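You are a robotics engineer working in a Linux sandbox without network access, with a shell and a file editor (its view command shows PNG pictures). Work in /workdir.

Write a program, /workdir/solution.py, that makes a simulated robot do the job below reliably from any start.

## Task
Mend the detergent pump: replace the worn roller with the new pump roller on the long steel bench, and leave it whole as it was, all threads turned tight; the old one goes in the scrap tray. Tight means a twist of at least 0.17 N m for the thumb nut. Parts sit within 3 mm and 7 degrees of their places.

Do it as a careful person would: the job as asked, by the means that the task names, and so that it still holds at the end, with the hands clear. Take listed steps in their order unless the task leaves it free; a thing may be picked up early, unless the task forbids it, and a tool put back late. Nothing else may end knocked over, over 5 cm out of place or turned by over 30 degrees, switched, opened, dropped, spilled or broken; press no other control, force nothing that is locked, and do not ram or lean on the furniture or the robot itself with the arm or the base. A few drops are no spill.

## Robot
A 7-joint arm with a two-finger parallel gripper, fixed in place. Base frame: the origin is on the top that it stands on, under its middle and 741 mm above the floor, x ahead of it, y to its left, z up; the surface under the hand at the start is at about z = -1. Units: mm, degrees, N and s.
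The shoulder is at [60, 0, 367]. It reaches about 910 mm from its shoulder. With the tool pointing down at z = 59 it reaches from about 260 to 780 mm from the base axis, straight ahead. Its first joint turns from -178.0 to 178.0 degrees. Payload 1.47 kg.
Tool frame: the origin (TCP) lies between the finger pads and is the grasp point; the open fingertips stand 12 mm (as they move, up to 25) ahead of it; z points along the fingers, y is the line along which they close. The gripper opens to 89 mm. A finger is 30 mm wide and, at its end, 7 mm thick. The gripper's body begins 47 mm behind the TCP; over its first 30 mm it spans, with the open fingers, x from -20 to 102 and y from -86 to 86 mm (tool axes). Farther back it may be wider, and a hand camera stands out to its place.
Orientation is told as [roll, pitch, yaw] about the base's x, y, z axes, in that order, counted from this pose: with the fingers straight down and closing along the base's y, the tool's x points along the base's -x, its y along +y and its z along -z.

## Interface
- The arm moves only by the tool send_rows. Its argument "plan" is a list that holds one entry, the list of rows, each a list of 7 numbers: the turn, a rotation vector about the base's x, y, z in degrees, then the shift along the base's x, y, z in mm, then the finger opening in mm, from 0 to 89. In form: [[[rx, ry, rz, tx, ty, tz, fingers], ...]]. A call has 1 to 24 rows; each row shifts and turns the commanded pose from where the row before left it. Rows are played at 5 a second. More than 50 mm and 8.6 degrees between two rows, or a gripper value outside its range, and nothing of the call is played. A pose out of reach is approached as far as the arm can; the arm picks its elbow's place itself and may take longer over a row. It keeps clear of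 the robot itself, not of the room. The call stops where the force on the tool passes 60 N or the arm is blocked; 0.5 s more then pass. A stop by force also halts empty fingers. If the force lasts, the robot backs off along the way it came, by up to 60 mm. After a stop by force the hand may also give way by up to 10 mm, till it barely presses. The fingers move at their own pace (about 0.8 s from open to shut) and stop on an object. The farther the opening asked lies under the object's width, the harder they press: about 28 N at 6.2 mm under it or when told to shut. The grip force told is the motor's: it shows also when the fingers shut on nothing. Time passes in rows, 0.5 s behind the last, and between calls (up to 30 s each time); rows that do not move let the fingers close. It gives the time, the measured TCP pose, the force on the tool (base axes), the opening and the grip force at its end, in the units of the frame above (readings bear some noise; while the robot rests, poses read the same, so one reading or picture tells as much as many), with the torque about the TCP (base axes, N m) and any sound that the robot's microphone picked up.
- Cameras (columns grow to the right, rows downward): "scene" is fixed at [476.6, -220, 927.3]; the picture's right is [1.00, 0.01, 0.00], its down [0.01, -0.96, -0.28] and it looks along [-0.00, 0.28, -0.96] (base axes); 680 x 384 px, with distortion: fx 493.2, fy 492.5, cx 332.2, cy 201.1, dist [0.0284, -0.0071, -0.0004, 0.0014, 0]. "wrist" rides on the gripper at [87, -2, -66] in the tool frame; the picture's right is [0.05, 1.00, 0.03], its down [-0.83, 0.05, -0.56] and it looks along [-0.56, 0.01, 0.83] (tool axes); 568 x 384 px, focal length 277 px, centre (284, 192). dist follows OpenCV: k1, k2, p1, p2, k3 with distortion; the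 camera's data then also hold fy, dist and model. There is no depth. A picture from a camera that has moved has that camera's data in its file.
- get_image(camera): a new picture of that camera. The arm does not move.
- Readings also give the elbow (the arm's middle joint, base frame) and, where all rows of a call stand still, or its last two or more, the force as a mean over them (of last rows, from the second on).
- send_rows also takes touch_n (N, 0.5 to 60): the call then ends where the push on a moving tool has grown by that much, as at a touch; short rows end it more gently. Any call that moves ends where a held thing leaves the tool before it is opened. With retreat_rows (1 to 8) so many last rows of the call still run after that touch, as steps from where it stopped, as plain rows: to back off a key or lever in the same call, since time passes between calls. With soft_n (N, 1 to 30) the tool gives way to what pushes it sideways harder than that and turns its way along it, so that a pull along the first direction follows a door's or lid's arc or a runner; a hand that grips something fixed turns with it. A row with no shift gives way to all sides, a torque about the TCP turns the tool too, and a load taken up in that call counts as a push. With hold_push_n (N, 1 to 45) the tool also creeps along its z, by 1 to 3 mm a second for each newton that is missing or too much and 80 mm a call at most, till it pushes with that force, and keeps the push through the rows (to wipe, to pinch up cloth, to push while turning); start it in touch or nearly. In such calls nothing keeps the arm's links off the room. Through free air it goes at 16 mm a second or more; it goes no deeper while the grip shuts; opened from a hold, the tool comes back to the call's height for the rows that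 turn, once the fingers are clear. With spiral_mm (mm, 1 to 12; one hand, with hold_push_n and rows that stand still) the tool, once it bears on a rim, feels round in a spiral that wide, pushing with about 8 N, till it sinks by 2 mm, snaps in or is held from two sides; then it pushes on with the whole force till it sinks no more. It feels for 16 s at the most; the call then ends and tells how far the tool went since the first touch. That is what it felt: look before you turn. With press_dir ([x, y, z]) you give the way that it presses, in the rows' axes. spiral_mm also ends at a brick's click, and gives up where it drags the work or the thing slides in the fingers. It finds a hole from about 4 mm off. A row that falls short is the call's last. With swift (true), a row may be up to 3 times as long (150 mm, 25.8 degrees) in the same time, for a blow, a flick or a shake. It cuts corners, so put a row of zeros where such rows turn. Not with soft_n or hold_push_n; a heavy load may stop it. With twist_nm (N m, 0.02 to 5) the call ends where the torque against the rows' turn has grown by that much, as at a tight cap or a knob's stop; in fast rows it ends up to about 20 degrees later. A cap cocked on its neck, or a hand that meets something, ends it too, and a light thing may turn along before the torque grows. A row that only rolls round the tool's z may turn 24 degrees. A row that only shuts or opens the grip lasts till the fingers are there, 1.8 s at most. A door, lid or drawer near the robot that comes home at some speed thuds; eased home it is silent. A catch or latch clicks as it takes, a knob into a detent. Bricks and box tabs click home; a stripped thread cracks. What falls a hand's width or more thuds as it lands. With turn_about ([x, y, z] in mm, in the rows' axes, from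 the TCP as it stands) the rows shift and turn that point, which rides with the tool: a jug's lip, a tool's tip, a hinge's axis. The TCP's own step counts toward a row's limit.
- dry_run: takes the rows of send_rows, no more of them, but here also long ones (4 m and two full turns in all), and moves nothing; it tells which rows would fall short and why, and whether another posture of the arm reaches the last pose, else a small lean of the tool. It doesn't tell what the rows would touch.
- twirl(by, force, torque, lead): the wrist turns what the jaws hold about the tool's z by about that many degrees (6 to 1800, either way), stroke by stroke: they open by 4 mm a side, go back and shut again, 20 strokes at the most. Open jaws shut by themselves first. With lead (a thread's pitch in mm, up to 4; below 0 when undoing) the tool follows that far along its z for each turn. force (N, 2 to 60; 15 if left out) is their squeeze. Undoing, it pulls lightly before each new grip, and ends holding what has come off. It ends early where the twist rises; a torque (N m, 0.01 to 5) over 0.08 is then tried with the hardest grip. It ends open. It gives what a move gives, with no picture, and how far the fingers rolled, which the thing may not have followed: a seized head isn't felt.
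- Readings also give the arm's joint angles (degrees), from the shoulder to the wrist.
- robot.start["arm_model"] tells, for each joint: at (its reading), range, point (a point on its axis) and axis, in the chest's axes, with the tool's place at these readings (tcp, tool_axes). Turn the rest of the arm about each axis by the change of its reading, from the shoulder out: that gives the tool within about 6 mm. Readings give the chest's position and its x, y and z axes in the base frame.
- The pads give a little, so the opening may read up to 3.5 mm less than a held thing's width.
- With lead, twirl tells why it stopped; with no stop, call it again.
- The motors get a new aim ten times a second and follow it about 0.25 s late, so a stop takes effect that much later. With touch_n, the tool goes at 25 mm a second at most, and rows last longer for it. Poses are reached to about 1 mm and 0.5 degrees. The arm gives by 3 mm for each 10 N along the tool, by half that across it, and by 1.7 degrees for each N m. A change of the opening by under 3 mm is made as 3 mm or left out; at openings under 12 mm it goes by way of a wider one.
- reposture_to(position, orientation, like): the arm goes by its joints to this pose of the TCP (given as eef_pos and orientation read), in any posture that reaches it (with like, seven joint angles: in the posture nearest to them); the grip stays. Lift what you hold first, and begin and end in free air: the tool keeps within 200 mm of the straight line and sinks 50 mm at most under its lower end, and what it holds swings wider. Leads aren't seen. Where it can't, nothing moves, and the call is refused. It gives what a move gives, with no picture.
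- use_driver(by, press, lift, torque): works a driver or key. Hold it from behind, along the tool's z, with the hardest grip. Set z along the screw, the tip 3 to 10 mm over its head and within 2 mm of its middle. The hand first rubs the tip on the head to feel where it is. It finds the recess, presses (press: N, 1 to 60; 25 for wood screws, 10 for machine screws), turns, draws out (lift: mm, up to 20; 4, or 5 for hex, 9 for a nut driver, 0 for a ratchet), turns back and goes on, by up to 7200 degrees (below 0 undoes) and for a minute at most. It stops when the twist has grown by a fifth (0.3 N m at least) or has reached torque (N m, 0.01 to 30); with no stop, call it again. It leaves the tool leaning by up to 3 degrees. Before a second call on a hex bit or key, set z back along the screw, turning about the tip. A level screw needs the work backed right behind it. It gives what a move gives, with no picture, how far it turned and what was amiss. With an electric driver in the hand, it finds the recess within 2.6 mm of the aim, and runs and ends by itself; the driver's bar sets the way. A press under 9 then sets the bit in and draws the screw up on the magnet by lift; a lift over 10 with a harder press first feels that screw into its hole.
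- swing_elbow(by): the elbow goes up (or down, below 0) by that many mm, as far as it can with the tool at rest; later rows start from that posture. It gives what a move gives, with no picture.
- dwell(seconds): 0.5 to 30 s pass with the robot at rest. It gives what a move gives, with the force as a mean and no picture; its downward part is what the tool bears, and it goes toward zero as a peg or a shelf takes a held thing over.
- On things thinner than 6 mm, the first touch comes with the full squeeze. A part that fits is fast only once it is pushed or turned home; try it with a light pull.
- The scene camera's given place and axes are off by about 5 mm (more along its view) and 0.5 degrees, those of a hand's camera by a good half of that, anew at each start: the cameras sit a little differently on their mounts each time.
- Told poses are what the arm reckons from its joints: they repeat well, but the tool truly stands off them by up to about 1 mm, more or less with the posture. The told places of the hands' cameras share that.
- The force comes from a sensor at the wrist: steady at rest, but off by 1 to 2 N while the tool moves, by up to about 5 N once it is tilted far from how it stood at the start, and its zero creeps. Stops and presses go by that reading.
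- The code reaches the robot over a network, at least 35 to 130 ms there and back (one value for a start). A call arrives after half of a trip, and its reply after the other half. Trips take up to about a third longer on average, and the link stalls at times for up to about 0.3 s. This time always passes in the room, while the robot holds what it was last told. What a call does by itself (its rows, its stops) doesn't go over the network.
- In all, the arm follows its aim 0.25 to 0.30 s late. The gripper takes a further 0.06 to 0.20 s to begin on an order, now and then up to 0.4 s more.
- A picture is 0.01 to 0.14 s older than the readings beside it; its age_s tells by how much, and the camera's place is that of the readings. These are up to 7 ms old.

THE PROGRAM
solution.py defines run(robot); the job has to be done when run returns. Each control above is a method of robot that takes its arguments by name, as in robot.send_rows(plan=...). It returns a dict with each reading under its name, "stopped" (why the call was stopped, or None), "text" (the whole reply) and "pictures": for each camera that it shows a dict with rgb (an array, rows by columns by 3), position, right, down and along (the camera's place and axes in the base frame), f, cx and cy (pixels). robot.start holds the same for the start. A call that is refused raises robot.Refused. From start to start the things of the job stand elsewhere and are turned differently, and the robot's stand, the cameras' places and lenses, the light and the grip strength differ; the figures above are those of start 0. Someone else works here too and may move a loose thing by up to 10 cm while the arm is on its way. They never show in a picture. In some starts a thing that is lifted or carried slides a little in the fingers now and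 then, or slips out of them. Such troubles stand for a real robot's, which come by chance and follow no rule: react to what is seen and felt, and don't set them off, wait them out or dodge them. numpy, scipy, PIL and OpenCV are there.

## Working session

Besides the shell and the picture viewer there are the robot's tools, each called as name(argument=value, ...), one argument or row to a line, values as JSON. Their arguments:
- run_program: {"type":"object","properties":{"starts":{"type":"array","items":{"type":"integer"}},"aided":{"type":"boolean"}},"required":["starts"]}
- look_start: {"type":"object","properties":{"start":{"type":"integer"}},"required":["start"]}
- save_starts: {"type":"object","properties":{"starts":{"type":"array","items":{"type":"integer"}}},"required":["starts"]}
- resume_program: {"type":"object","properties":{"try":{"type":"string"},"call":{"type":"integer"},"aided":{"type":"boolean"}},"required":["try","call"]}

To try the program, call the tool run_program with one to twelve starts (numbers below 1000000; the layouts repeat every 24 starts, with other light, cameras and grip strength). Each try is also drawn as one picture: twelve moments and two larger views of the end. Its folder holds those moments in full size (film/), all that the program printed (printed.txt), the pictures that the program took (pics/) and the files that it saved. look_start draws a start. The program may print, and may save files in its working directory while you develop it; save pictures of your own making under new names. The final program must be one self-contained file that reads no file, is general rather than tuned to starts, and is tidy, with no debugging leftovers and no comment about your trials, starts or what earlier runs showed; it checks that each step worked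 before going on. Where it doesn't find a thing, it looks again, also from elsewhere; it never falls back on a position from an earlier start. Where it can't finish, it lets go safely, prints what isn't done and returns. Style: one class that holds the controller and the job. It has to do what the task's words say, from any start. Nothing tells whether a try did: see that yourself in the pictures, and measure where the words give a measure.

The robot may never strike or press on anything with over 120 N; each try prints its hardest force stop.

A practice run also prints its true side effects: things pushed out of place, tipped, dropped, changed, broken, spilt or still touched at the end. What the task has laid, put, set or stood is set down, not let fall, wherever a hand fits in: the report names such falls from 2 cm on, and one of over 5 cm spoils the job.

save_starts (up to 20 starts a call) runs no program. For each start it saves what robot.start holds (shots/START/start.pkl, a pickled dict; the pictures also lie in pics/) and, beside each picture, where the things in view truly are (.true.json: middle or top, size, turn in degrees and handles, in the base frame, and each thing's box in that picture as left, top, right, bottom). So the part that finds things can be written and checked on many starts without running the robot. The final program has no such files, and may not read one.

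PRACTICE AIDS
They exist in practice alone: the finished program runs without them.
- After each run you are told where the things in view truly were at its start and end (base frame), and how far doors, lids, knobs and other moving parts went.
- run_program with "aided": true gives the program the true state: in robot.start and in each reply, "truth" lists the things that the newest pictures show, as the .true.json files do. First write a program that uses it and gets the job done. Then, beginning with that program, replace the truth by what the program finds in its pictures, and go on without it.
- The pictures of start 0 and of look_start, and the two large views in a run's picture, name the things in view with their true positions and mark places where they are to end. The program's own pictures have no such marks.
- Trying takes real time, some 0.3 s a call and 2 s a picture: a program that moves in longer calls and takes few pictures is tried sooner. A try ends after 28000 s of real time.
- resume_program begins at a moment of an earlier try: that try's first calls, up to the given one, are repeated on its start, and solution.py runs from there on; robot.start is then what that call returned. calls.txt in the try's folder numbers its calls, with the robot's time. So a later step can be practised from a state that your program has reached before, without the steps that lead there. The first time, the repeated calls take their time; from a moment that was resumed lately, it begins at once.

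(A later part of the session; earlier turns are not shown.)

```bash
cd /workdir && cut -c1-200 runs/018_start17/log.txt; echo; grep -E "MISHAP|SLID|truth|in tray|grip cover|true hold pump cover" runs/018_start10/log.txt | cut -c1-220; cat runs/018_start1?/printed.txt
```

```text
pump 0.93 [250.33, 497.19] 55.48 @6
pump 0.79 [250.36, 497.18] 235.46 @6
views [0.89, 0.95, 0.92, 0.85, 0.92, 0.87, 0.97] @45
closed 0.91 [246.51, 497.82, -10.0] 55.55 1.0262 [-2.84, 0.05, -1.23, 0.11, 0.11, 0.07] [0.26, 1.0] @45
arc 258.0 111.42 @45
views [0.81, 0.88, 0.85, 0.8, 0.86, 0.92, 0.91, 0.97] @58
closed 0.88 [246.99, 496.96, -7.73] 55.57 1.018 [-3.26, 0.06, -0.52, 0.2, 0.0, 0.15] [0.05, 1.29] @58
views [0.81, 0.88, 0.86, 0.79, 0.86, 0.92, 0.91, 0.97] @61
closed 0.87 [247.0, 496.96, -1.79] 55.57 1.018 [-3.33, 3.03, -5.66, 0.2, 0.0, 0.16] [0.03, 1.28] @61
tray [326.42, 635.45, 34.87, 1.01] [1.0, 1.0, 1.0, 1.0, 1.0] @61
see new roller 0.92 [396.54, 474.72, 21.63] -0.0 @61
pose room 10.31 [-87.11, -127.61, 69.02] -10.0 0.0 @61
pose room 34.9 [121.01, -91.63, 16.8] -20.0 0.0 @61
pose room 19.66 [-114.41, 96.16, 19.85] 0.0 0.0 @61
pose room 17.94 [-137.24, -26.18, 19.85] -30.0 0.0 @61
pump 0.89 [247.44, 496.76] 55.66 @65
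pump 0.89 [247.44, 496.76] 55.66 @65
arc 258.0 90.04 @69
off after 11 6.6 @110
  true hold thumb nut [0.91, -0.07, 21.6] tilt 0 lean 0 turn [175] @112
grip thumb nut [-0.0, 0.0, 11.5, 0.17] 0.79 [-0.31, 0.22, 0.0, -0.0, -0.0] 0.84 [1.06, 0.19, -1.41, -2.32, -0.0] @112
pose room 15.12 [-113.94, 67.49, 19.85] 10.0 0.17 @112
seat thumb nut [-0.44, 0.18, -0.47] @117
pump 0.88 [246.69, 497.05] 55.81 @123
pump 0.88 [246.69, 497.05] 55.81 @123
arc 258.0 69.91 @127
off after 9 6.6 @160
  true hold thumb nut [0.27, 0.15, 22.7] tilt 1 lean 0 turn [75] @162
grip thumb nut [-0.0, 0.0, 11.5, 0.26] 0.83 [-0.12, 0.11, 0.0, -0.0, 0.0] 0.83 [-0.28, 0.13, 0.17, -0.23, 0.0] @162
pose room 17.46 [-137.35, -25.6, 19.85] -30.0 0.26 @162
seat thumb nut [0.12, 0.05, -0.37] @167
pump 0.78 [247.06, 497.18] 55.65 @173
pump 0.79 [247.06, 497.19] 55.58 @173
  true hold pump cover [-0.59, -0.8, 47.2] tilt 0 lean 0 turn [0] @180
grip cover [0.1, 0.0, 11.9, 0.05] 0.78 [0.1, -0.28, 0.0, -0.0, -0.13] 0.78 [-0.61, -0.18, 0.82, 0.26, 0.03] @180
pose room 11.11 [-82.62, -134.19, 69.02] -19.65 0.05 @181
seat cover [0.03, 0.47, -0.24] @186
pump 0.78 [246.78, 496.44] 55.59 @192
pump 0.78 [246.78, 496.44] 55.6 @192
  true hold roller retainer [-0.4, -6.54, 23.98] tilt 0 lean 0 turn [0] @199
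grip retainer [-0.02, 0.0, 14.64, 0.05] 0.77 [-0.44, -0.07, -0.0, 0.0, 0.2] 0.76 [0.61, -0.1, -1.08, -0.02, 0.41] @199
pose room 32.8 [120.96, -91.69, 16.8] -10.2 0.05 @200
seat retainer [-0.36, 0.11, -0.65] @205
pump 0.81 [246.48, 496.87] 55.58 @211
pump 0.81 [246.48, 496.87] 55.58 @211
pump 0.78 [246.71, 496.93] 55.58 @215
pump 0.78 [246.7, 496.94] 55.58 @215
  true hold pump roller [-21.14, 35.0, 25.09] tilt 0 lean 0 turn [0] @222
grip worn roller [0.23, 0.0, 12.44, 0.05] 0.77 [0.35, -0.33, 0.0, 0.0, 0.0] 0.78 [-0.25, -0.24, 0.53, 1.38, -0.0] @222
pose room 35.0 [110.35, 2.43, 194.0] 11.68 0 @223
  true hold worn roller [0.33, -0.3, 25.0] tilt 0 lean 0 turn [0] @227
tray [326.9, 634.61, 34.92, 0.99] [1.0] @227
pose room 13.21 [158.9, 11.68, 27.42] -8.07 0 @227
seat worn roller [0.09, 0.36, -0.57] @231
pose room 35.0 [109.92, 1.61, 194.0] 11.61 0 @233
tray [326.86, 634.64, 34.97, 0.99] [1.0] @237
in tray [array([ 0.8,  0.8, 15. ])] @237
pose room 15.79 [66.38, -136.15, 23.41] 0.0 0 @237
pose room 15.79 [66.38, -136.15, 23.41] 0.0 0 @237
pose room 15.79 [66.38, -136.15, 23.41] 0.0 0 @237
over new roller 0.92 [1.17, -1.1, -0.0] -0.0 @241
  true hold pump roller [-0.66, -0.69, 24.89] tilt 0 lean 0 turn [-159] @248
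grip new roller [0.05, 0.0, 12.28, 0.05] 0.88 [-0.33, -0.24, -0.0, 0.0, 0.0] 0.97 [-0.97, -0.19, 0.59, 1.29, -0.0] @248
  true hold pump roller [-1.6, -0.1, 25.3] tilt 0 lean 0 turn [-159] @253
pump 0.79 [246.52, 496.88] 55.53 @253
pump 0.79 [246.52, 496.88] 55.55 @253
grip new roller [-0.28, -0.24, 12.28, 0.05] 0.94 [-0.11, 0.03, 0.0, 0.0, 0.0] 0.94 [-0.11, 0.08, 0.04, 1.7, -0.0] @253
seat new roller [-0.02, 0.44, 0.46] @259
pump 0.8 [246.5, 496.96] 55.65 @265
pump 0.81 [246.49, 496.97] 55.65 @265
in place new roller 0.89 [-0.31, 0.1, 0.0] -55.65 @265
pose room 35.0 [120.5, -91.98, 16.14] -30.06 0 @265
pose room 35.0 [120.5, -91.98, 16.14] -30.06 0 @265
pose room 35.0 [120.5, -91.98, 16.14] -30.06 0 @265
over retainer 0.85 [-0.19, 0.17, 0.0] -0.24 @269
  true hold roller retainer [-2.58, -5.73, 23.79] tilt 0 lean 0 turn [19] @276
grip retainer [-0.66, -0.0, 14.44, 0.05] 0.9 [0.38, 0.02, -0.0, 0.0, 0.07] 0.9 [1.32, 0.02, -0.99, -1.3, 0.7] @276
  true hold roller retainer [-2.44, -6.1, 23.6] tilt 0 lean 0 turn [19] @281
pump 0.75 [246.76, 496.82] 55.68 @281
pump 0.75 [246.75, 496.82] 55.7 @281
grip retainer [-0.28, 0.02, 14.44, 0.05] 0.87 [-0.2, -0.19, -0.0, -0.0, -0.27] 0.92 [0.61, -0.16, -0.87, -1.11, 0.32] @281
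  true hold roller retainer [-2.33, -5.91, 23.2] tilt 0 lean 0 turn [20] @288
grip retainer [-0.48, -0.18, 14.44, 0.05] 0.84 [-0.14, 0.17, -0.0, 0.0, -0.27] 0.92 [0.61, 0.15, -0.66, 0.37, 0.18] @288
seat retainer [0.09, -0.62, 4.4] @288
seat retainer [0.21, -0.75, -0.3] @289
pump 0.67 [246.94, 495.73] 55.12 @295
pump 0.67 [246.95, 495.73] 55.13 @295
in place retainer 0.83 [0.09, -0.14, 0.0] 0.18 @295
top retainer -0.76 @298
pose room 8.67 [-79.88, -133.85, 68.79] -19.58 0 @299
pose room 8.67 [-79.88, -133.85, 68.79] -19.58 0 @299
pose room 8.67 [-79.88, -133.85, 68.79] -19.58 0 @299
over cover 0.85 [-0.28, -0.56, 0.0] 0.43 @303
  true hold pump cover [-0.43, -0.65, 46.2] tilt 0 lean 0 turn [0] @310
grip cover [0.22, -0.0, 11.2, 0.06] 0.84 [0.18, -0.1, 0.0, -0.0, 0.32] 0.84 [0.12, -0.08, -0.02, -0.35, 0.34] @310
MISHAP refit the arm did not get where it should (stopped in row 4: the held thing left the tool; the commanded pose is now [309.7, 352.4, 208.1] 0.0 @312
truth [('pump cover', (323.0, 357.0, 32.0), 0)] @317
see cover 0.82 [322.81, 357.6, 67.24] 24.34 @324
pose room 2.0 [-69.95, -141.22, 69.03] -20.79 4 @324
pose room 2.0 [-69.95, -141.22, 69.03] -20.79 4 @324
pose room 2.0 [-69.95, -141.22, 69.03] -20.79 4 @324
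over cover 0.81 [0.92, -0.33, 0.0] -0.91 @328
  true hold pump cover [-2.93, -0.22, 47.11] tilt 0 lean 4 turn [-11] @335
grip cover [0.22, 0.0, 12.0, 4.0] 0.8 [-0.08, -0.15, 0.0, 0.0, 0.2] 0.78 [-0.31, 0.02, 0.46, 1.63, 0.09] @335
  true hold pump cover [-2.97, -0.3, 47.21] tilt 0 lean 4 turn [-11] @341
pump 0.82 [246.6, 496.34] 55.37 @341
pump 0.82 [246.61, 496.34] 55.38 @341
grip cover [0.14, -0.15, 12.0, 4.0] 0.8 [0.6, -0.15, 0.0, -0.0, -0.14] 0.83 [0.16, -0.11, 0.55, -0.12, -0.1] @341
seat cover [0.58, 0.42, 0.37] @346
pump 0.75 [247.13, 496.43] 55.86 @352
pump 0.75 [247.13, 496.44] 55.88 @352
in place cover 0.85 [0.01, -0.04, -0.0] -0.42 @352
top cover -0.2 @355
pose room 17.46 [-137.38, -25.11, 19.48] -30.0 0 @356
pose room 17.46 [-137.38, -25.11, 19.48] -30.0 0 @356
pose room 17.46 [-137.38, -25.11, 19.48] -30.0 0 @356
over thumb nut 0.99 [-0.26, 0.09, 0.0] 0.0 @360
  true hold thumb nut [-0.01, -0.27, 22.4] tilt 0 lean 0 turn [75] @367
grip thumb nut [0.33, 0.0, 11.7, -0.03] 0.79 [0.35, 0.14, 0.0, -0.0, -0.0] 0.81 [1.07, 0.05, -0.74, -2.06, -0.0] @367
  true hold thumb nut [-0.08, -0.28, 22.6] tilt 0 lean 0 turn [75] @372
pump 0.82 [246.78, 496.75] 55.21 @372
pump 0.82 [246.78, 496.76] 55.21 @372
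grip thumb nut [0.68, 0.14, 11.7, -0.03] 0.84 [-0.22, -0.21, 0.0, -0.0, 0.0] 0.84 [0.81, -0.3, -1.08, -2.16, -0.0] @372
seat thumb nut [-1.34, 0.3, 5.94] @377
pump 0.65 [245.15, 497.11] 54.7 @385
pump 0.65 [245.15, 497.1] 54.7 @385
arc 258.0 72.61 @389
twist stop after 2574.82 @432
tighten [0.0, 0.15, -0.03, 0.22, 0.3] [-0.8, -6.1, 11.4] @440
top thumb nut -1.26 @446
pose room 25.27 [-113.78, 64.4, 19.38] 170.0 0 @447
pose room 25.27 [-113.78, 64.4, 19.38] 170.0 0 @447
pose room 25.27 [-113.78, 64.4, 19.38] 170.0 0 @447
over thumb nut 0.86 [-0.08, 0.62, 0.0] -0.0 @451
  true hold thumb nut [0.82, 0.35, 22.1] tilt 0 lean 0 turn [16] @458
grip thumb nut [0.09, -0.0, 11.5, 0.04] 0.62 [0.05, 0.01, 0.0, -0.0, 0.0] 0.72 [2.41, -0.15, -2.24, -3.15, -0.0] @458
  true hold thumb nut [-0.13, -0.3, 22.7] tilt 0 lean 0 turn [16] @463
pump 0.87 [245.8, 497.9] 54.97 @463
pump 0.88 [245.8, 497.89] 54.96 @463
grip thumb nut [0.14, 0.01, 11.5, 0.04] 0.77 [0.24, -0.04, 0.0, -0.0, -0.0] 0.79 [0.6, -0.1, -0.31, -1.65, -0.0] @463
seat thumb nut [-0.36, 0.18, 6.94] @468
pump 0.75 [245.81, 497.69] 55.02 @476
pump 0.75 [245.82, 497.7] 55.02 @476
arc 258.0 94.19 @480
twist stop after 2571.08 @523
tighten [0.0, -0.02, -0.03, -0.06, 0.07, 0.25, 0.25, 0.28] [1.3, -3.9, 6.9] @533
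top thumb nut -1.46 @539

  true hold pump cover [-0.45, -0.18, 47.2] tilt 0 lean 0 turn [1] @172
grip cover [-0.84, -0.0, 11.6, 0.0] 0.78 [0.99, -0.24, -0.0, -0.0, 0.41] 0.77 [1.05, -0.24, -0.11, -0.05, 0.42] @172
in tray [array([ 0.8,  0.8, 15. ])] @229
  true hold pump cover [-1.47, 0.52, 47.0] tilt 0 lean 0 turn [0] @299
grip cover [-0.57, -0.0, 11.8, 0.0] 0.8 [0.09, 0.16, -0.0, 0.0, -0.17] 0.82 [0.16, 0.14, -0.1, 0.16, -0.19] @299
  true hold pump cover [-0.61, 0.4, 47.7] tilt 0 lean 0 turn [0] @304
grip cover [-0.48, 0.16, 11.8, 0.0] 0.77 [0.11, -0.25, -0.0, 0.0, -0.27] 0.79 [0.1, -0.27, 0.15, 0.19, -0.25] @304
```

run_program(
  starts=[4,5,6,8,9,14,15,19,22,23,24,25],
  aided=true,
)

```text
start 4: the program ran to its end; ended at 393 s after 244 calls; force stops 0; side effects: none; picture: runs/019_start4/film.png
truly, at the start (base frame, mm): pump roller middle [107.0, 446.0, 49.0], turned 73.0 degrees; pump roller middle [54.0, 285.0, 4.0], turned 69.0 degrees; pump roller middle [80.0, 474.0, 49.0], turned 73.0 degrees; roller retainer middle [96.0, 470.0, 68.0], turned 73.0 degrees; pump cover middle [102.0, 468.0, 67.0], turned 73.0 degrees; thumb nut middle [85.0, 413.0, 92.0], turned 73.0 degrees; thumb nut middle [118.0, 523.0, 94.0], turned -76.0 degrees; worn roller middle [118.0, 483.0, 49.0], turned 73.0 degrees; scrap tray top [147.0, 603.0, -3.0], turned -127.0 degrees; detergent pump middle [111.0, 465.0, 41.0], turned 73.0 degrees; leaflet middle [-98.0, 595.0, 125.0], turned 56.0 degrees; carbon cartridge middle [257.0, 388.0, 106.0], turned -75.0 degrees; pivot pin middle [-131.0, 328.0, 0.0], turned -34.0 degrees; scrap tray middle [147.0, 603.0, 7.0], turned -127.0 degrees; draw lever middle [-114.0, 234.0, 25.0], turned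 47.0 degrees; draw lever middle [-188.0, 280.0, 25.0], turned 64.0 degrees
truly, at the end (base frame, mm): pump roller middle [107.0, 446.0, 49.0], turned 73.0 degrees; pump roller middle [54.0, 285.0, 4.0], turned 69.0 degrees; pump roller middle [80.0, 474.0, 49.0], turned 73.0 degrees; roller retainer middle [96.0, 470.0, 68.0], turned 73.0 degrees; pump cover middle [102.0, 468.0, 67.0], turned 73.0 degrees; thumb nut middle [168.0, 291.0, 5.0], turned 94.0 degrees; thumb nut middle [22.0, 364.0, 2.0], turned 77.0 degrees; worn roller middle [118.0, 483.0, 49.0], turned 73.0 degrees; scrap tray top [147.0, 603.0, -3.0], turned -127.0 degrees; carbon cartridge middle [257.0, 388.0, 106.0], turned -75.0 degrees; draw lever middle [-114.0, 234.0, 25.0], turned 47.0 degrees; pivot pin middle [-131.0, 328.0, 0.0], turned -34.0 degrees; detergent pump middle [111.0, 465.0, 41.0], turned 73.0 degrees; draw lever middle [-188.0, 280.0, 25.0], turned 64.0 degrees; leaflet middle [-98.0, 595.0, 125.0], turned 56.0 degrees
truly, parts that move: pizza box left back ear turns from 90 (shut) to 0 (open) degrees: 0 at the start, 0 to 0 on the way, 0 at the end; pizza box left side turns from 90 (shut) to 0 (open) degrees: 0 at the start, 0 to 0 on the way, 0 at the end; pizza box left front ear turns from 90 (shut) to 0 (open) degrees: 0 at the start, 0 to 0 on the way, 0 at the end; pizza box left lid wing turns from 90 (shut) to 0 (open) degrees: 0 at the start, 0 to 0 on the way, 0 at the end; pizza box back wall turns from 90 (shut) to 0 (open) degrees: -0 at the start, -0 to -0 on the way, -0 at the end
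Stopped, as the thumb nut was not found. Not done: take off the second thumb nut, take off the cover, take off the retainer, find the worn roller, put the worn roller in the scrap tray, fit the new roller, refit the retainer, refit the cover, fasten the second thumb nut, fasten the first thumb nut.

start 5: the program ran to its end; ended at 880 s after 528 calls; force stops 0; side effects: none; picture: runs/019_start5/film.png
truly, at the start (base frame, mm): pump roller middle [299.0, -552.0, 51.0], turned -73.0 degrees; pump roller middle [311.0, -591.0, 51.0], turned -73.0 degrees; pump roller middle [236.0, -408.0, 3.0], turned 74.0 degrees; roller retainer middle [322.0, -566.0, 71.0], turned -73.0 degrees; pump cover middle [316.0, -568.0, 70.0], turned -73.0 degrees; thumb nut middle [299.0, -509.0, 99.0], turned -128.0 degrees; thumb nut middle [334.0, -627.0, 98.0], turned -73.0 degrees; worn roller middle [339.0, -561.0, 51.0], turned -73.0 degrees; scrap tray top [261.0, -721.0, -5.0], turned -96.0 degrees; kitchen roll middle [45.0, -432.0, 106.0], turned -136.0 degrees; dish soap bottle middle [34.0, -595.0, 121.0], turned -59.0 degrees
truly, at the end (base frame, mm): pump roller middle [297.0, -550.0, 51.0], turned -73.0 degrees; pump roller middle [310.0, -590.0, 51.0], turned -73.0 degrees; pump roller middle [338.0, -559.0, 51.0], turned 84.0 degrees; roller retainer middle [320.0, -565.0, 71.0], turned -73.0 degrees; pump cover middle [315.0, -566.0, 70.0], turned -73.0 degrees; thumb nut middle [296.0, -508.0, 98.0], turned 85.0 degrees; thumb nut middle [333.0, -625.0, 98.0], turned -81.0 degrees; worn roller middle [262.0, -719.0, 7.0], turned -84.0 degrees; scrap tray top [261.0, -721.0, -5.0], turned -96.0 degrees; detergent pump middle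 [304.0, -570.0, 43.0], turned -73.0 degrees; leaflet middle [513.0, -526.0, 124.0], turned -78.0 degrees; scrap tray middle [261.0, -721.0, 5.0], turned -96.0 degrees; dish soap bottle middle [34.0, -595.0, 121.0], turned -59.0 degrees; kitchen roll middle [45.0, -432.0, 106.0], turned -136.0 degrees; pizza box left back ear middle [341.0, -831.0, -7.0], turned to 0.0 degrees (shut 90.0, open 0.0); pizza box left lid wing middle [447.0, -817.0, -7.0], turned to 0.0 degrees (shut 90.0, open 0.0)
truly, parts that move: pizza box left back ear turns from 90 (shut) to 0 (open) degrees: 0 at the start, 0 to 0 on the way, 0 at the end; pizza box left lid wing turns from 90 (shut) to 0 (open) degrees: 0 at the start, 0 to 0 on the way, 0 at the end; pizza box left side turns from 90 (shut) to 0 (open) degrees: 0 at the start, 0 to 0 on the way, 0 at the end; pizza box left front ear turns from 90 (shut) to 0 (open) degrees: 0 at the start, 0 to 0 on the way, 0 at the end

start 6: the program ran to its end; ended at 747 s after 495 calls; force stops 0; side effects: none; picture: runs/019_start6/film.png
truly, at the start (base frame, mm): pump roller middle [291.0, -369.0, 52.0], turned -83.0 degrees; pump roller middle [384.0, -244.0, 5.0], turned 171.0 degrees; pump roller middle [328.0, -385.0, 52.0], turned -83.0 degrees; roller retainer middle [311.0, -387.0, 72.0], turned -83.0 degrees; pump cover middle [305.0, -387.0, 71.0], turned -83.0 degrees; thumb nut middle [297.0, -327.0, 99.0], turned 74.0 degrees; thumb nut middle [312.0, -448.0, 100.0], turned 32.0 degrees; worn roller middle [295.0, -409.0, 52.0], turned -83.0 degrees; scrap tray top [399.0, -537.0, -2.0], turned -79.0 degrees; pizza box left front ear middle [142.0, -693.0, -5.0], turned to 0.0 degrees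 (shut 90.0, open 0.0); pizza box left side middle [249.0, -672.0, -5.0], turned to 0.0 degrees (shut 90.0, open 0.0); detergent pump middle [294.0, -389.0, 45.0], turned -83.0 degrees
truly, at the end (base frame, mm): pump roller middle [286.0, -367.0, 52.0], turned -83.0 degrees; pump roller middle [291.0, -408.0, 52.0], turned -143.0 degrees; pump roller middle [323.0, -383.0, 52.0], turned -82.0 degrees; roller retainer middle [305.0, -385.0, 72.0], turned -83.0 degrees; pump cover middle [300.0, -386.0, 71.0], turned -83.0 degrees; thumb nut middle [292.0, -326.0, 98.0], turned -75.0 degrees; thumb nut middle [308.0, -446.0, 98.0], turned -18.0 degrees; worn roller middle [399.0, -538.0, 9.0], turned -58.0 degrees; scrap tray top [399.0, -537.0, -2.0], turned -79.0 degrees; detergent pump middle [289.0, -387.0, 45.0], turned -83.0 degrees; leaflet middle [533.0, -351.0, 126.0], turned -79.0 degrees; scrap tray middle [399.0, -537.0, 8.0], turned -79.0 degrees; pizza box left back ear middle [355.0, -652.0, -5.0], turned to 0.0 degrees (shut 90.0, open 0.0); pizza box left side middle [249.0, -672.0, -5.0], turned to 0.0 degrees (shut 90.0, open 0.0); pizza box left lid wing middle [461.0, -641.0, -5.0], turned to 0.0 degrees (shut 90.0, open 0.0); pivot pin middle [369.0, -138.0, 1.0], turned -169.0 degrees
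truly, parts that move: pizza box left front ear turns from 90 (shut) to 0 (open) degrees: 0 at the start, 0 to 0 on the way, 0 at the end; pizza box left side turns from 90 (shut) to 0 (open) degrees: 0 at the start, 0 to 0 on the way, 0 at the end; pizza box left back ear turns from 90 (shut) to 0 (open) degrees: 0 at the start, 0 to 0 on the way, 0 at the end; pizza box left lid wing turns from 90 (shut) to 0 (open) degrees: 0 at the start, 0 to 0 on the way, 0 at the end; pizza box back wall turns from 90 (shut) to 0 (open) degrees: -0 at the start, -0 to -0 on the way, -0 at the end; pizza box lid turns from 90 (shut) to 0 (open) degrees: 0 at the start, 0 to 0 on the way, 0 at the end

start 8: the program ran to its end; ended at 844 s after 546 calls; force stops 0; side effects: none; picture: runs/019_start8/film.png
truly, at the start (base frame, mm): pump roller middle [285.0, -291.0, 5.0], turned 54.0 degrees; pump roller middle [480.0, -339.0, 52.0], turned -61.0 degrees; pump roller middle [502.0, -304.0, 52.0], turned -61.0 degrees; roller retainer middle [486.0, -313.0, 73.0], turned -61.0 degrees; pump cover middle [481.0, -316.0, 72.0], turned -61.0 degrees; thumb nut middle [451.0, -262.0, 99.0], turned 178.0 degrees; thumb nut middle [510.0, -369.0, 99.0], turned -61.0 degrees; worn roller middle [461.0, -303.0, 52.0], turned -61.0 degrees; scrap tray top [632.0, -400.0, -3.0], turned 128.0 degrees; detergent pump middle [471.0, -321.0, 45.0], turned -61.0 degrees
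truly, at the end (base frame, mm): pump roller middle [460.0, -305.0, 52.0], turned 44.0 degrees; pump roller middle [480.0, -341.0, 52.0], turned -61.0 degrees; pump roller middle [501.0, -306.0, 52.0], turned -62.0 degrees; roller retainer middle [486.0, -315.0, 73.0], turned -61.0 degrees; pump cover middle [480.0, -318.0, 72.0], turned -61.0 degrees; thumb nut middle [451.0, -263.0, 99.0], turned -49.0 degrees; thumb nut middle [509.0, -371.0, 99.0], turned -45.0 degrees; worn roller middle [631.0, -401.0, 9.0], turned -47.0 degrees; scrap tray top [632.0, -400.0, -3.0], turned 128.0 degrees; detergent pump middle [471.0, -322.0, 45.0], turned -61.0 degrees; scrap tray middle [632.0, -400.0, 7.0], turned 128.0 degrees; leaflet middle [682.0, -174.0, 126.0], turned -54.0 degrees; pizza box left back ear middle [648.0, -528.0, -5.0], turned to 0.0 degrees (shut 90.0, open 0.0); pizza box left side middle [562.0, -591.0, -5.0], turned to 0.0 degrees (shut 90.0, open 0.0); pizza box left lid wing middle [739.0, -472.0, -5.0], turned to 0.0 degrees (shut 90.0, open 0.0)
truly, parts that move: pizza box left back ear turns from 90 (shut) to 0 (open) degrees: 0 at the start, 0 to 0 on the way, 0 at the end; pizza box left side turns from 90 (shut) to 0 (open) degrees: 0 at the start, 0 to 0 on the way, 0 at the end; pizza box left front ear turns from 90 (shut) to 0 (open) degrees: 0 at the start, 0 to 0 on the way, 0 at the end; pizza box left lid wing turns from 90 (shut) to 0 (open) degrees: 0 at the start, 0 to 0 on the way, 0 at the end; pizza box back wall turns from 90 (shut) to 0 (open) degrees: -0 at the start, -0 to -0 on the way, -0 at the end; pizza box lid turns from 90 (shut) to 0 (open) degrees: 0 at the start, 0 to 0 on the way, 0 at the end; pizza box front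 wall turns from 90 (shut) to 0 (open) degrees: -0 at the start, -0 to -0 on the way, -0 at the end; pizza box wall top turns from 90 (shut) to 0 (open) degrees: 0 at the start, 0 to 0 on the way, 0 at the end

start 9: the program ran to its end; ended at 858 s after 536 calls; force stops 0; side effects: none; picture: runs/019_start9/film.png
truly, at the start (base frame, mm): pump roller middle [112.0, 618.0, 58.0], turned 56.0 degrees; pump roller middle [61.0, 716.0, 11.0], turned 156.0 degrees; pump roller middle [93.0, 655.0, 58.0], turned 56.0 degrees; roller retainer middle [108.0, 645.0, 79.0], turned 56.0 degrees; pump cover middle [113.0, 642.0, 78.0], turned 56.0 degrees; thumb nut middle [79.0, 590.0, 105.0], turned 56.0 degrees; thumb nut middle [147.0, 693.0, 107.0], turned 169.0 degrees; worn roller middle [135.0, 652.0, 58.0], turned 57.0 degrees; scrap tray top [234.0, 766.0, 3.0], turned 69.0 degrees
truly, at the end (base frame, mm): pump roller middle [113.0, 618.0, 58.0], turned 56.0 degrees; pump roller middle [136.0, 652.0, 58.0], turned 66.0 degrees; pump roller middle [94.0, 655.0, 58.0], turned 56.0 degrees; roller retainer middle [109.0, 645.0, 79.0], turned 56.0 degrees; pump cover middle [114.0, 642.0, 78.0], turned 56.0 degrees; thumb nut middle [80.0, 590.0, 105.0], turned -137.0 degrees; thumb nut middle [148.0, 693.0, 105.0], turned 147.0 degrees; worn roller middle [236.0, 780.0, 15.0], turned 81.0 degrees; scrap tray top [234.0, 767.0, 3.0], turned 69.0 degrees; detergent pump middle [123.0, 635.0, 51.0], turned 56.0 degrees; leaflet middle [-69.0, 763.0, 131.0], turned 59.0 degrees; scrap tray middle [234.0, 767.0, 13.0], turned 69.0 degrees; pizza box left back ear middle [265.0, 868.0, 0.0], turned to 0.0 degrees (shut 90.0,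 open 0.0); pizza box left side middle [357.0, 812.0, 0.0], turned to 0.0 degrees (shut 90.0, open 0.0); pivot pin middle [-90.0, 495.0, 5.0], turned -31.0 degrees; pizza box left lid wing middle [178.0, 931.0, 0.0], turned to 0.0 degrees (shut 90.0, open 0.0)
truly, parts that move: pizza box left back ear turns from 90 (shut) to 0 (open) degrees: 0 at the start, 0 to 0 on the way, 0 at the end; pizza box left lid wing turns from 90 (shut) to 0 (open) degrees: 0 at the start, 0 to 0 on the way, 0 at the end; pizza box left side turns from 90 (shut) to 0 (open) degrees: 0 at the start, 0 to 0 on the way, 0 at the end; pizza box left front ear turns from 90 (shut) to 0 (open) degrees: 0 at the start, 0 to 0 on the way, 0 at the end; pizza box front wall turns from 90 (shut) to 0 (open) degrees: -0 at the start, -0 to -0 on the way, -0 at the end; pizza box back wall turns from 90 (shut) to 0 (open) degrees: -0 at the start, -0 to -0 on the way, -0 at the end

start 14: the program ran to its end; ended at 687 s after 482 calls; force stops 0; side effects: none; picture: runs/019_start14/film.png
truly, at the start (base frame, mm): pump roller middle [262.0, 386.0, 48.0], turned 19.0 degrees; pump roller middle [299.0, 399.0, 48.0], turned 19.0 degrees; roller retainer middle [275.0, 408.0, 68.0], turned 19.0 degrees; pump cover middle [277.0, 403.0, 67.0], turned 19.0 degrees; thumb nut middle [222.0, 384.0, 93.0], turned -52.0 degrees; thumb nut middle [332.0, 422.0, 94.0], turned 117.0 degrees; worn roller middle [269.0, 424.0, 48.0], turned 19.0 degrees; scrap tray top [408.0, 498.0, -4.0], turned 37.0 degrees; carbon cartridge middle [452.0, 287.0, 105.0], turned -82.0 degrees; soda crystals tub middle [341.0, 155.0, 48.0], turned -66.0 degrees; detergent pump middle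 [280.0, 393.0, 41.0], turned 19.0 degrees; pizza box left front ear middle [636.0, 363.0, -6.0], turned to 0.0 degrees (shut 90.0, open 0.0); scrap tray middle [408.0, 498.0, 6.0], turned 37.0 degrees; pizza box left side middle [577.0, 455.0, -6.0], turned to 0.0 degrees (shut 90.0, open 0.0); pizza box left back ear middle [520.0, 546.0, -6.0], turned to 0.0 degrees (shut 90.0, open 0.0)
truly, at the end (base frame, mm): pump roller middle [262.0, 385.0, 48.0], turned 20.0 degrees; pump roller middle [298.0, 398.0, 48.0], turned 20.0 degrees; pump roller middle [268.0, 422.0, 48.0], turned 63.0 degrees; roller retainer middle [274.0, 407.0, 68.0], turned 20.0 degrees; pump cover middle [276.0, 401.0, 67.0], turned 20.0 degrees; thumb nut middle [221.0, 382.0, 92.0], turned -16.0 degrees; thumb nut middle [331.0, 421.0, 92.0], turned -72.0 degrees; worn roller middle [408.0, 499.0, 8.0], turned 55.0 degrees; scrap tray top [408.0, 498.0, -4.0], turned 37.0 degrees; carbon cartridge middle [452.0, 287.0, 105.0], turned -82.0 degrees; detergent pump middle [280.0, 392.0, 41.0], turned 20.0 degrees; leaflet middle [174.0, 601.0, 125.0], turned 32.0 degrees; scrap tray middle [408.0, 498.0, 6.0], turned 37.0 degrees; soda crystals tub middle [341.0, 155.0, 48.0], turned -66.0 degrees; pizza box left back ear middle [520.0, 546.0, -6.0], turned to 0.0 degrees (shut 90.0, open 0.0); pizza box left side middle [577.0, 455.0, -6.0], turned to 0.0 degrees (shut 90.0, open 0.0)
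truly, parts that move: pizza box left front ear turns from 90 (shut) to 0 (open) degrees: 0 at the start, 0 to 0 on the way, 0 at the end; pizza box left side turns from 90 (shut) to 0 (open) degrees: 0 at the start, 0 to 0 on the way, 0 at the end; pizza box left back ear turns from 90 (shut) to 0 (open) degrees: 0 at the start, 0 to 0 on the way, 0 at the end; pizza box left lid wing turns from 90 (shut) to 0 (open) degrees: 0 at the start, 0 to 0 on the way, 0 at the end; pizza box lid turns from 90 (shut) to 0 (open) degrees: 0 at the start, 0 to 0 on the way, 0 at the end; pizza box back wall turns from 90 (shut) to 0 (open) degrees: -0 at the start, -0 to -0 on the way, -0 at the end

start 15: the program ran to its end; ended at 866 s after 560 calls; force stops 0; side effects: none; picture: runs/019_start15/film.png
truly, at the start (base frame, mm): pump roller middle [261.0, 471.0, 50.0], turned 29.0 degrees; pump roller middle [249.0, 357.0, 6.0], turned -150.0 degrees; pump roller middle [261.0, 510.0, 50.0], turned 29.0 degrees; roller retainer middle [269.0, 495.0, 69.0], turned 29.0 degrees; pump cover middle [272.0, 490.0, 68.0], turned 29.0 degrees; thumb nut middle [222.0, 462.0, 94.0], turned 29.0 degrees; thumb nut middle [322.0, 518.0, 94.0], turned -114.0 degrees; worn roller middle [294.0, 490.0, 50.0], turned 29.0 degrees; scrap tray top [366.0, 632.0, -1.0], turned -121.0 degrees; draw lever middle [-94.0, 439.0, 27.0], turned 85.0 degrees; draw lever middle [-18.0, 385.0, 27.0], turned 42.0 degrees; ice cream tap middle [-144.0, 296.0, 66.0], turned 52.0 degrees; pivot pin middle [18.0, 425.0, 1.0], turned -45.0 degrees; leaflet middle [134.0, 665.0, 127.0], turned 42.0 degrees; draw lever middle [33.0, 341.0, 27.0], turned 44.0 degrees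; leaflet middle [-295.0, 471.0, 127.0], turned 42.0 degrees
truly, at the end (base frame, mm): pump roller middle [262.0, 470.0, 50.0], turned 27.0 degrees; pump roller middle [296.0, 488.0, 50.0], turned -78.0 degrees; pump roller middle [264.0, 508.0, 50.0], turned 27.0 degrees; roller retainer middle [271.0, 494.0, 69.0], turned 27.0 degrees; pump cover middle [274.0, 489.0, 68.0], turned 27.0 degrees; thumb nut middle [223.0, 462.0, 94.0], turned -109.0 degrees; thumb nut middle [325.0, 515.0, 94.0], turned -142.0 degrees; worn roller middle [367.0, 634.0, 10.0], turned 64.0 degrees; scrap tray top [366.0, 633.0, -1.0], turned -121.0 degrees; detergent pump middle [278.0, 480.0, 43.0], turned 28.0 degrees; carbon cartridge middle [511.0, 391.0, 108.0], turned -37.0 degrees; leaflet middle [134.0, 665.0, 127.0], turned 42.0 degrees; scrap tray middle [366.0, 633.0, 9.0], turned -121.0 degrees; sediment cartridge middle [462.0, 283.0, 108.0], turned 164.0 degrees; pizza box left back ear middle [484.0, 666.0, -4.0], turned to 0.0 degrees (shut 90.0, open 0.0); pizza box left lid wing middle [420.0, 752.0, -4.0], turned to 0.0 degrees (shut 90.0, open 0.0)
truly, parts that move: pizza box left side turns from 90 (shut) to 0 (open) degrees: 0 at the start, 0 to 0 on the way, 0 at the end; pizza box left front ear turns from 90 (shut) to 0 (open) degrees: 0 at the start, 0 to 0 on the way, 0 at the end; pizza box left back ear turns from 90 (shut) to 0 (open) degrees: 0 at the start, 0 to 0 on the way, 0 at the end; pizza box left lid wing turns from 90 (shut) to 0 (open) degrees: 0 at the start, 0 to 0 on the way, 0 at the end; pizza box lid turns from 90 (shut) to 0 (open) degrees: 0 at the start, 0 to 0 on the way, 0 at the end

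start 19: the program ran to its end; ended at 410 s after 271 calls; force stops 0; side effects: none; picture: runs/019_start19/film.png
truly, at the start (base frame, mm): pump roller middle [342.0, 435.0, 5.0], turned -164.0 degrees; pump roller middle [295.0, 562.0, 52.0], turned 52.0 degrees; pump roller middle [255.0, 568.0, 52.0], turned 52.0 degrees; roller retainer middle [269.0, 557.0, 72.0], turned 52.0 degrees; pump cover middle [274.0, 554.0, 71.0], turned 52.0 degrees; thumb nut middle [236.0, 506.0, 99.0], turned -62.0 degrees; thumb nut middle [311.0, 601.0, 99.0], turned -123.0 degrees; worn roller middle [270.0, 530.0, 52.0], turned 52.0 degrees; scrap tray top [369.0, 684.0, -3.0], turned -68.0 degrees; leaflet middle [147.0, 712.0, 126.0], turned 40.0 degrees; pivot pin middle [43.0, 465.0, 0.0], turned -50.0 degrees; detergent pump middle [282.0, 547.0, 44.0], turned 52.0 degrees; draw lever middle [35.0, 383.0, 25.0], turned 60.0 degrees; draw lever middle [-26.0, 446.0, 25.0], turned 45.0 degrees; draw lever middle [-67.0, 518.0, 25.0], turned 16.0 degrees; ice cream tap middle [-154.0, 330.0, 63.0], turned 45.0 degrees
truly, at the end (base frame, mm): pump roller middle [270.0, 527.0, 52.0], turned -132.0 degrees; pump roller middle [295.0, 560.0, 52.0], turned 52.0 degrees; pump roller middle [255.0, 565.0, 52.0], turned 52.0 degrees; roller retainer middle [285.0, 389.0, 2.0], turned 52.0 degrees; pump cover middle [434.0, 523.0, 28.0], turned 51.0 degrees; thumb nut middle [154.0, 522.0, 3.0], turned -54.0 degrees; thumb nut middle [217.0, 434.0, 3.0], turned -178.0 degrees; worn roller middle [368.0, 691.0, 9.0], turned 95.0 degrees; scrap tray top [369.0, 685.0, -3.0], turned -68.0 degrees; detergent pump middle [282.0, 544.0, 44.0], turned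 52.0 degrees; leaflet middle [147.0, 712.0, 126.0], turned 40.0 degrees; sanitiser bottle middle [509.0, 420.0, 128.0], turned 78.0 degrees; scrap tray middle [369.0, 685.0, 7.0], turned -68.0 degrees; pivot pin middle [43.0, 465.0, 0.0], turned -50.0 degrees; draw lever middle [35.0, 383.0, 25.0], turned 60.0 degrees; pizza box left back ear middle [497.0, 705.0, -5.0], turned to 0.0 degrees (shut 90.0, open 0.0)
truly, parts that move: pizza box left back ear turns from 90 (shut) to 0 (open) degrees: 0 at the start, 0 to 0 on the way, 0 at the end; pizza box left side turns from 90 (shut) to 0 (open) degrees: 0 at the start, 0 to 0 on the way, 0 at the end; pizza box left front ear turns from 90 (shut) to 0 (open) degrees: 0 at the start, 0 to 0 on the way, 0 at the end; pizza box left lid wing turns from 90 (shut) to 0 (open) degrees: 0 at the start, 0 to 0 on the way, 0 at the end; pizza box lid turns from 90 (shut) to 0 (open) degrees: 0 at the start, 0 to 0 on the way, 0 at the end
Stopped, as the arm did not get where it should (None). Not done: fit the new roller, refit the retainer, refit the cover, fasten the second thumb nut, fasten the first thumb nut.
The hand is not clear, as the arm did not get where it should (None).

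start 22: the program ran to its end; ended at 496 s after 337 calls; force stops 0; side effects: none; picture: runs/019_start22/film.png
truly, at the start (base frame, mm): pump roller middle [235.0, -510.0, 57.0], turned -82.0 degrees; pump roller middle [348.0, -666.0, 11.0], turned -32.0 degrees; pump roller middle [273.0, -525.0, 57.0], turned -82.0 degrees; roller retainer middle [256.0, -527.0, 77.0], turned -82.0 degrees; pump cover middle [250.0, -528.0, 76.0], turned -82.0 degrees; thumb nut middle [241.0, -469.0, 103.0], turned 121.0 degrees; thumb nut middle [258.0, -587.0, 102.0], turned -82.0 degrees; worn roller middle [241.0, -550.0, 57.0], turned -82.0 degrees; scrap tray top [260.0, -667.0, 3.0], turned -91.0 degrees; detergent pump middle [239.0, -530.0, 50.0], turned -82.0 degrees; draw lever middle [241.0, -198.0, 31.0], turned -82.0 degrees; pivot pin middle [334.0, -268.0, 6.0], turned -174.0 degrees; draw lever middle [332.0, -226.0, 31.0], turned -100.0 degrees; scrap tray middle [260.0, -667.0, 13.0], turned -91.0 degrees; drip tray middle [173.0, -75.0, 9.0], turned -84.0 degrees; leaflet middle [481.0, -493.0, 132.0], turned -84.0 degrees
truly, at the end (base frame, mm): pump roller middle [235.0, -508.0, 57.0], turned -84.0 degrees; pump roller middle [239.0, -548.0, 57.0], turned -33.0 degrees; pump roller middle [271.0, -524.0, 57.0], turned -84.0 degrees; roller retainer middle [254.0, -526.0, 77.0], turned -83.0 degrees; pump cover middle [104.0, -543.0, 34.0], turned -74.0 degrees; thumb nut middle [208.0, -398.0, 9.0], turned -146.0 degrees; thumb nut middle [143.0, -672.0, 9.0], turned -59.0 degrees; worn roller middle [251.0, -667.0, 15.0], turned -34.0 degrees; scrap tray top [260.0, -668.0, 3.0], turned -91.0 degrees; detergent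 pump middle [238.0, -528.0, 50.0], turned -84.0 degrees; leaflet middle [481.0, -493.0, 132.0], turned -84.0 degrees; scrap tray middle [260.0, -668.0, 13.0], turned -91.0 degrees; pivot pin middle [334.0, -268.0, 6.0], turned -174.0 degrees; pizza box left back ear middle [280.0, -779.0, 1.0], turned to 0.0 degrees (shut 90.0, open 0.0); pizza box left side middle [173.0, -791.0, 1.0], turned to 0.0 degrees (shut 90.0, open 0.0); draw lever middle [332.0, -226.0, 31.0], turned -100.0 degrees
truly, parts that move: pizza box left back ear turns from 90 (shut) to 0 (open) degrees: 0 at the start, 0 to 0 on the way, 0 at the end; pizza box left side turns from 90 (shut) to 0 (open) degrees: 0 at the start, 0 to 0 on the way, 0 at the end; pizza box left lid wing turns from 90 (shut) to 0 (open) degrees: 0 at the start, 0 to 0 on the way, 0 at the end; pizza box left front ear turns from 90 (shut) to 0 (open) degrees: 0 at the start, 0 to 0 on the way, 0 at the end; pizza box front wall turns from 90 (shut) to 0 (open) degrees: -0 at the start, -0 to -0 on the way, -0 at the end; pizza box back wall turns from 90 (shut) to 0 (open) degrees: -0 at the start, -0 to -0 on the way, -0 at the end; pizza box lid turns from 90 (shut) to 0 (open) degrees: 0 at the start, 0 to 0 on the way, 0 at the end
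Stopped, as the arm did not get where it should (None). Not done: refit the retainer, refit the cover, fasten the second thumb nut, fasten the first thumb nut.
The hand is not clear, as the arm did not get where it should (None).

start 23: the program ran to its end; ended at 831 s after 507 calls; force stops 0; side effects: none; picture: runs/019_start23/film.png
truly, at the start (base frame, mm): pump roller middle [531.0, 87.0, 51.0], turned -4.0 degrees; pump roller middle [572.0, 84.0, 51.0], turned -4.0 degrees; pump roller middle [582.0, -115.0, 4.0], turned -132.0 degrees; roller retainer middle [553.0, 103.0, 71.0], turned -4.0 degrees; pump cover middle [552.0, 97.0, 70.0], turned -4.0 degrees; thumb nut middle [492.0, 101.0, 97.0], turned -4.0 degrees; thumb nut middle [613.0, 92.0, 98.0], turned 160.0 degrees; worn roller middle [554.0, 120.0, 51.0], turned -4.0 degrees; scrap tray top [708.0, 40.0, -4.0], turned 64.0 degrees; leaflet middle [618.0, 292.0, 125.0], turned -14.0 degrees; draw lever middle [340.0, 337.0, 24.0], turned -38.0 degrees; draw lever middle [314.0, 268.0, 24.0], turned -5.0 degrees; pivot pin middle [357.0, 232.0, -1.0], turned -104.0 degrees; draw lever middle [293.0, 183.0, 24.0], turned -20.0 degrees; ice cream tap middle [154.0, 286.0, 60.0], turned -14.0 degrees; detergent pump middle [552.0, 86.0, 43.0], turned -4.0 degrees
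truly, at the end (base frame, mm): pump roller middle [531.0, 86.0, 51.0], turned -5.0 degrees; pump roller middle [572.0, 82.0, 51.0], turned -5.0 degrees; pump roller middle [555.0, 119.0, 51.0], turned -125.0 degrees; roller retainer middle [553.0, 102.0, 71.0], turned -5.0 degrees; pump cover middle [552.0, 96.0, 70.0], turned -5.0 degrees; thumb nut middle [492.0, 101.0, 97.0], turned -102.0 degrees; thumb nut middle [613.0, 91.0, 97.0], turned -71.0 degrees; worn roller middle [709.0, 40.0, 8.0], turned 43.0 degrees; scrap tray top [708.0, 40.0, -4.0], turned 64.0 degrees; detergent pump middle [551.0, 85.0, 43.0], turned -5.0 degrees; leaflet middle [618.0, 292.0, 125.0], turned -14.0 degrees; scrap tray middle [708.0, 40.0, 6.0], turned 64.0 degrees; pizza box left back ear middle [818.0, 4.0, -6.0], turned to 0.0 degrees (shut 90.0, open 0.0); pizza box left lid wing middle [852.0, 105.0, -6.0], turned to 0.0 degrees (shut 90.0, open 0.0); pizza box left side middle [792.0, -100.0, -6.0], turned to 0.0 degrees (shut 90.0, open 0.0); pivot pin middle [357.0, 232.0, -1.0], turned -104.0 degrees
truly, parts that move: pizza box left back ear turns from 90 (shut) to 0 (open) degrees: 0 at the start, 0 to 0 on the way, 0 at the end; pizza box left side turns from 90 (shut) to 0 (open) degrees: 0 at the start, 0 to 0 on the way, 0 at the end; pizza box left front ear turns from 90 (shut) to 0 (open) degrees: 0 at the start, 0 to 0 on the way, 0 at the end; pizza box left lid wing turns from 90 (shut) to 0 (open) degrees: 0 at the start, 0 to 0 on the way, 0 at the end; pizza box back wall turns from 90 (shut) to 0 (open) degrees: -0 at the start, -0 to -0 on the way, -0 at the end; pizza box lid turns from 90 (shut) to 0 (open) degrees: 0 at the start, 0 to 0 on the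 way, 0 at the end

start 24: the program ran to its end; ended at 760 s after 493 calls; force stops 0; side effects: none; picture: runs/019_start24/film.png
truly, at the start (base frame, mm): pump roller middle [280.0, 119.0, 10.0], turned 138.0 degrees; pump roller middle [493.0, 58.0, 56.0], turned -22.0 degrees; pump roller middle [487.0, 97.0, 56.0], turned -22.0 degrees; roller retainer middle [481.0, 81.0, 76.0], turned -22.0 degrees; pump cover middle [479.0, 76.0, 75.0], turned -22.0 degrees; thumb nut middle [424.0, 98.0, 102.0], turned 1.0 degrees; thumb nut middle [534.0, 54.0, 102.0], turned 7.0 degrees; worn roller middle [456.0, 73.0, 56.0], turned -22.0 degrees; scrap tray top [629.0, 10.0, 3.0], turned -10.0 degrees; detergent pump middle [475.0, 66.0, 49.0], turned -22.0 degrees; scrap tray middle [629.0, 10.0, 13.0], turned -10.0 degrees; leaflet middle [541.0, 307.0, 131.0], turned -14.0 degrees; pivot pin middle [280.0, 246.0, 5.0], turned -104.0 degrees; pizza box left side middle [716.0, -85.0, 0.0], turned to 0.0 degrees (shut 90.0, open 0.0); pizza box left back ear middle [742.0, 20.0, 0.0], turned to 0.0 degrees (shut 90.0, open 0.0); draw lever middle [202.0, 217.0, 31.0], turned -11.0 degrees
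truly, at the end (base frame, mm): pump roller middle [455.0, 71.0, 56.0], turned 117.0 degrees; pump roller middle [492.0, 56.0, 56.0], turned -22.0 degrees; pump roller middle [487.0, 94.0, 56.0], turned -22.0 degrees; roller retainer middle [480.0, 79.0, 76.0], turned -22.0 degrees; pump cover middle [478.0, 74.0, 75.0], turned -23.0 degrees; thumb nut middle [423.0, 96.0, 101.0], turned -61.0 degrees; thumb nut middle [533.0, 51.0, 101.0], turned -50.0 degrees; worn roller middle [629.0, 9.0, 14.0], turned 0.0 degrees; scrap tray top [629.0, 10.0, 3.0], turned -10.0 degrees; detergent pump middle [474.0, 64.0, 49.0], turned -22.0 degrees; scrap tray middle [629.0, 10.0, 13.0], turned -10.0 degrees; leaflet middle [541.0, 307.0, 131.0], turned -14.0 degrees; pizza box left back ear middle [742.0, 20.0, 0.0], turned to 0.0 degrees (shut 90.0, open 0.0); pizza box left side middle [716.0, -85.0, 0.0], turned to 0.0 degrees (shut 90.0, open 0.0); pizza box left lid wing middle [775.0, 121.0, 0.0], turned to 0.0 degrees (shut 90.0, open 0.0); pizza box left front ear middle [691.0, -191.0, 0.0], turned to 0.0 degrees (shut 90.0, open 0.0)
truly, parts that move: pizza box left side turns from 90 (shut) to 0 (open) degrees: 0 at the start, 0 to 0 on the way, 0 at the end; pizza box left back ear turns from 90 (shut) to 0 (open) degrees: 0 at the start, 0 to 0 on the way, 0 at the end; pizza box left lid wing turns from 90 (shut) to 0 (open) degrees: 0 at the start, 0 to 0 on the way, 0 at the end; pizza box left front ear turns from 90 (shut) to 0 (open) degrees: 0 at the start, 0 to 0 on the way, 0 at the end; pizza box front wall turns from 90 (shut) to 0 (open) degrees: -0 at the start, -0 to -0 on the way, -0 at the end; pizza box lid turns from 90 (shut) to 0 (open)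 degrees: 0 at the start, 0 to 0 on the way, 0 at the end; pizza box back wall turns from 90 (shut) to 0 (open) degrees: -0 at the start, -0 to -0 on the way, -0 at the end

start 25: the program ran to its end; ended at 801 s after 513 calls; force stops 0; side effects: none; picture: runs/019_start25/film.png
truly, at the start (base frame, mm): pump roller middle [451.0, 343.0, 52.0], turned 28.0 degrees; pump roller middle [485.0, 362.0, 52.0], turned 28.0 degrees; pump roller middle [640.0, 342.0, 7.0], turned 160.0 degrees; roller retainer middle [460.0, 368.0, 71.0], turned 28.0 degrees; pump cover middle [463.0, 362.0, 70.0], turned 28.0 degrees; thumb nut middle [412.0, 335.0, 97.0], turned -47.0 degrees; thumb nut middle [514.0, 390.0, 96.0], turned 28.0 degrees; worn roller middle [452.0, 382.0, 52.0], turned 28.0 degrees; scrap tray top [607.0, 445.0, 0.0], turned 23.0 degrees; detergent pump middle [467.0, 353.0, 45.0], turned 28.0 degrees; pivot pin middle [204.0, 429.0, 2.0], turned -75.0 degrees; draw lever middle [142.0, 460.0, 28.0], turned 10.0 degrees; leaflet middle [426.0, 571.0, 129.0], turned 13.0 degrees; ice cream tap middle [15.0, 355.0, 69.0], turned 13.0 degrees; scrap tray middle [607.0, 445.0, 10.0], turned 23.0 degrees
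truly, at the end (base frame, mm): pump roller middle [451.0, 343.0, 52.0], turned 28.0 degrees; pump roller middle [485.0, 362.0, 52.0], turned 28.0 degrees; pump roller middle [451.0, 382.0, 52.0], turned -151.0 degrees; roller retainer middle [460.0, 368.0, 71.0], turned 29.0 degrees; pump cover middle [462.0, 363.0, 70.0], turned 28.0 degrees; thumb nut middle [411.0, 335.0, 96.0], turned 4.0 degrees; thumb nut middle [513.0, 390.0, 96.0], turned -15.0 degrees; worn roller middle [600.0, 445.0, 11.0], turned 19.0 degrees; scrap tray top [607.0, 445.0, 0.0], turned 23.0 degrees; detergent pump middle [467.0, 353.0, 45.0], turned 28.0 degrees; leaflet middle [426.0, 571.0, 129.0], turned 13.0 degrees; scrap tray middle [607.0, 445.0, 10.0], turned 23.0 degrees; pizza box left back ear middle [735.0, 406.0, -2.0], turned to 0.0 degrees (shut 90.0, open 0.0); pizza box left lid wing middle [719.0, 512.0, -2.0], turned to 0.0 degrees (shut 90.0, open 0.0); pizza box left side middle [759.0, 301.0, -2.0], turned to 0.0 degrees (shut 90.0, open 0.0); pivot pin middle [204.0, 429.0, 2.0], turned -75.0 degrees
truly, parts that move: pizza box left back ear turns from 90 (shut) to 0 (open) degrees: 0 at the start, 0 to 0 on the way, 0 at the end; pizza box left side turns from 90 (shut) to 0 (open) degrees: 0 at the start, 0 to 0 on the way, 0 at the end; pizza box left front ear turns from 90 (shut) to 0 (open) degrees: 0 at the start, 0 to 0 on the way, 0 at the end; pizza box left lid wing turns from 90 (shut) to 0 (open) degrees: 0 at the start, 0 to 0 on the way, 0 at the end; pizza box back wall turns from 90 (shut) to 0 (open) degrees: -0 at the start, -0 to -0 on the way, -0 at the end; pizza box lid turns from 90 (shut) to 0 (open) degrees: 0 at the start, 0 to 0 on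 the way, 0 at the end
```

```bash
cd /workdir && for s in 4 5 6 8 9 14 15 19 22 23 24 25; do echo "== $s"; grep -E "MISHAP|SLID|^truth" runs/019_start$s/log.txt | cut -c1-200 | head -12; done
```

```text
== 4
MISHAP set_aside the arm did not get where it should (stopped in row 14: the held thing left the tool; the commanded pose is no [189.7, 291.3, 184.8] 0.0 @162
truth [('thumb nut', (22.0, 364.0, 2.0), 0), ('thumb nut', (168.0, 291.0, 5.0), 90)] @167
MISHAP set_aside the thumb nut was not found [74.7, 270.0, 334.5] 34.8 @189
truth [] @193
MISHAP set_aside the thumb nut was not found [74.9, 270.0, 334.7] 34.8 @214
truth [] @218
MISHAP set_aside the thumb nut was not found [74.3, 269.5, 334.5] 34.8 @239
truth [] @243
== 5
== 6
SLID @173
MISHAP refit the fingers did not close on the new roller [384.6, -248.2, 28.5] 30.8 @223
truth [] @227
SLID @314
== 8
== 9
SLID @295
== 14
== 15
SLID @281
== 19
MISHAP refit the arm did not get where it should (None) [276.4, 522.4, 104.7] 30.4 @236
truth [] @240
MISHAP refit the arm did not get where it should (None) [276.5, 522.1, 139.0] 46.4 @241
truth [] @245
MISHAP refit the arm did not get where it should (None) [276.5, 522.0, 174.3] 46.4 @246
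truth [] @250
MISHAP refit the arm did not get where it should (None) [276.3, 522.1, 209.1] 46.4 @251
truth [] @255
MISHAP withdraw the arm did not get where it should (None) [276.2, 522.5, 331.0] 46.4 @256
truth [] @260
MISHAP withdraw the arm did not get where it should (None) [276.7, 523.1, 332.9] 46.4 @261
truth [] @265
== 22
MISHAP refit the arm did not get where it should (None) [250.5, -520.5, 126.3] 26.0 @302
truth [] @306
MISHAP refit the arm did not get where it should (None) [249.4, -521.3, 161.1] 42.0 @307
truth [] @311
MISHAP refit the arm did not get where it should (None) [249.9, -521.3, 196.5] 42.0 @312
truth [] @316
MISHAP refit the arm did not get where it should (None) [250.2, -521.2, 231.7] 42.0 @317
truth [] @321
MISHAP withdraw the arm did not get where it should (None) [249.5, -521.2, 329.2] 42.0 @322
truth [] @326
MISHAP withdraw the arm did not get where it should (None) [250.3, -521.2, 330.3] 42.0 @327
truth [] @331
== 23
== 24
== 25
```

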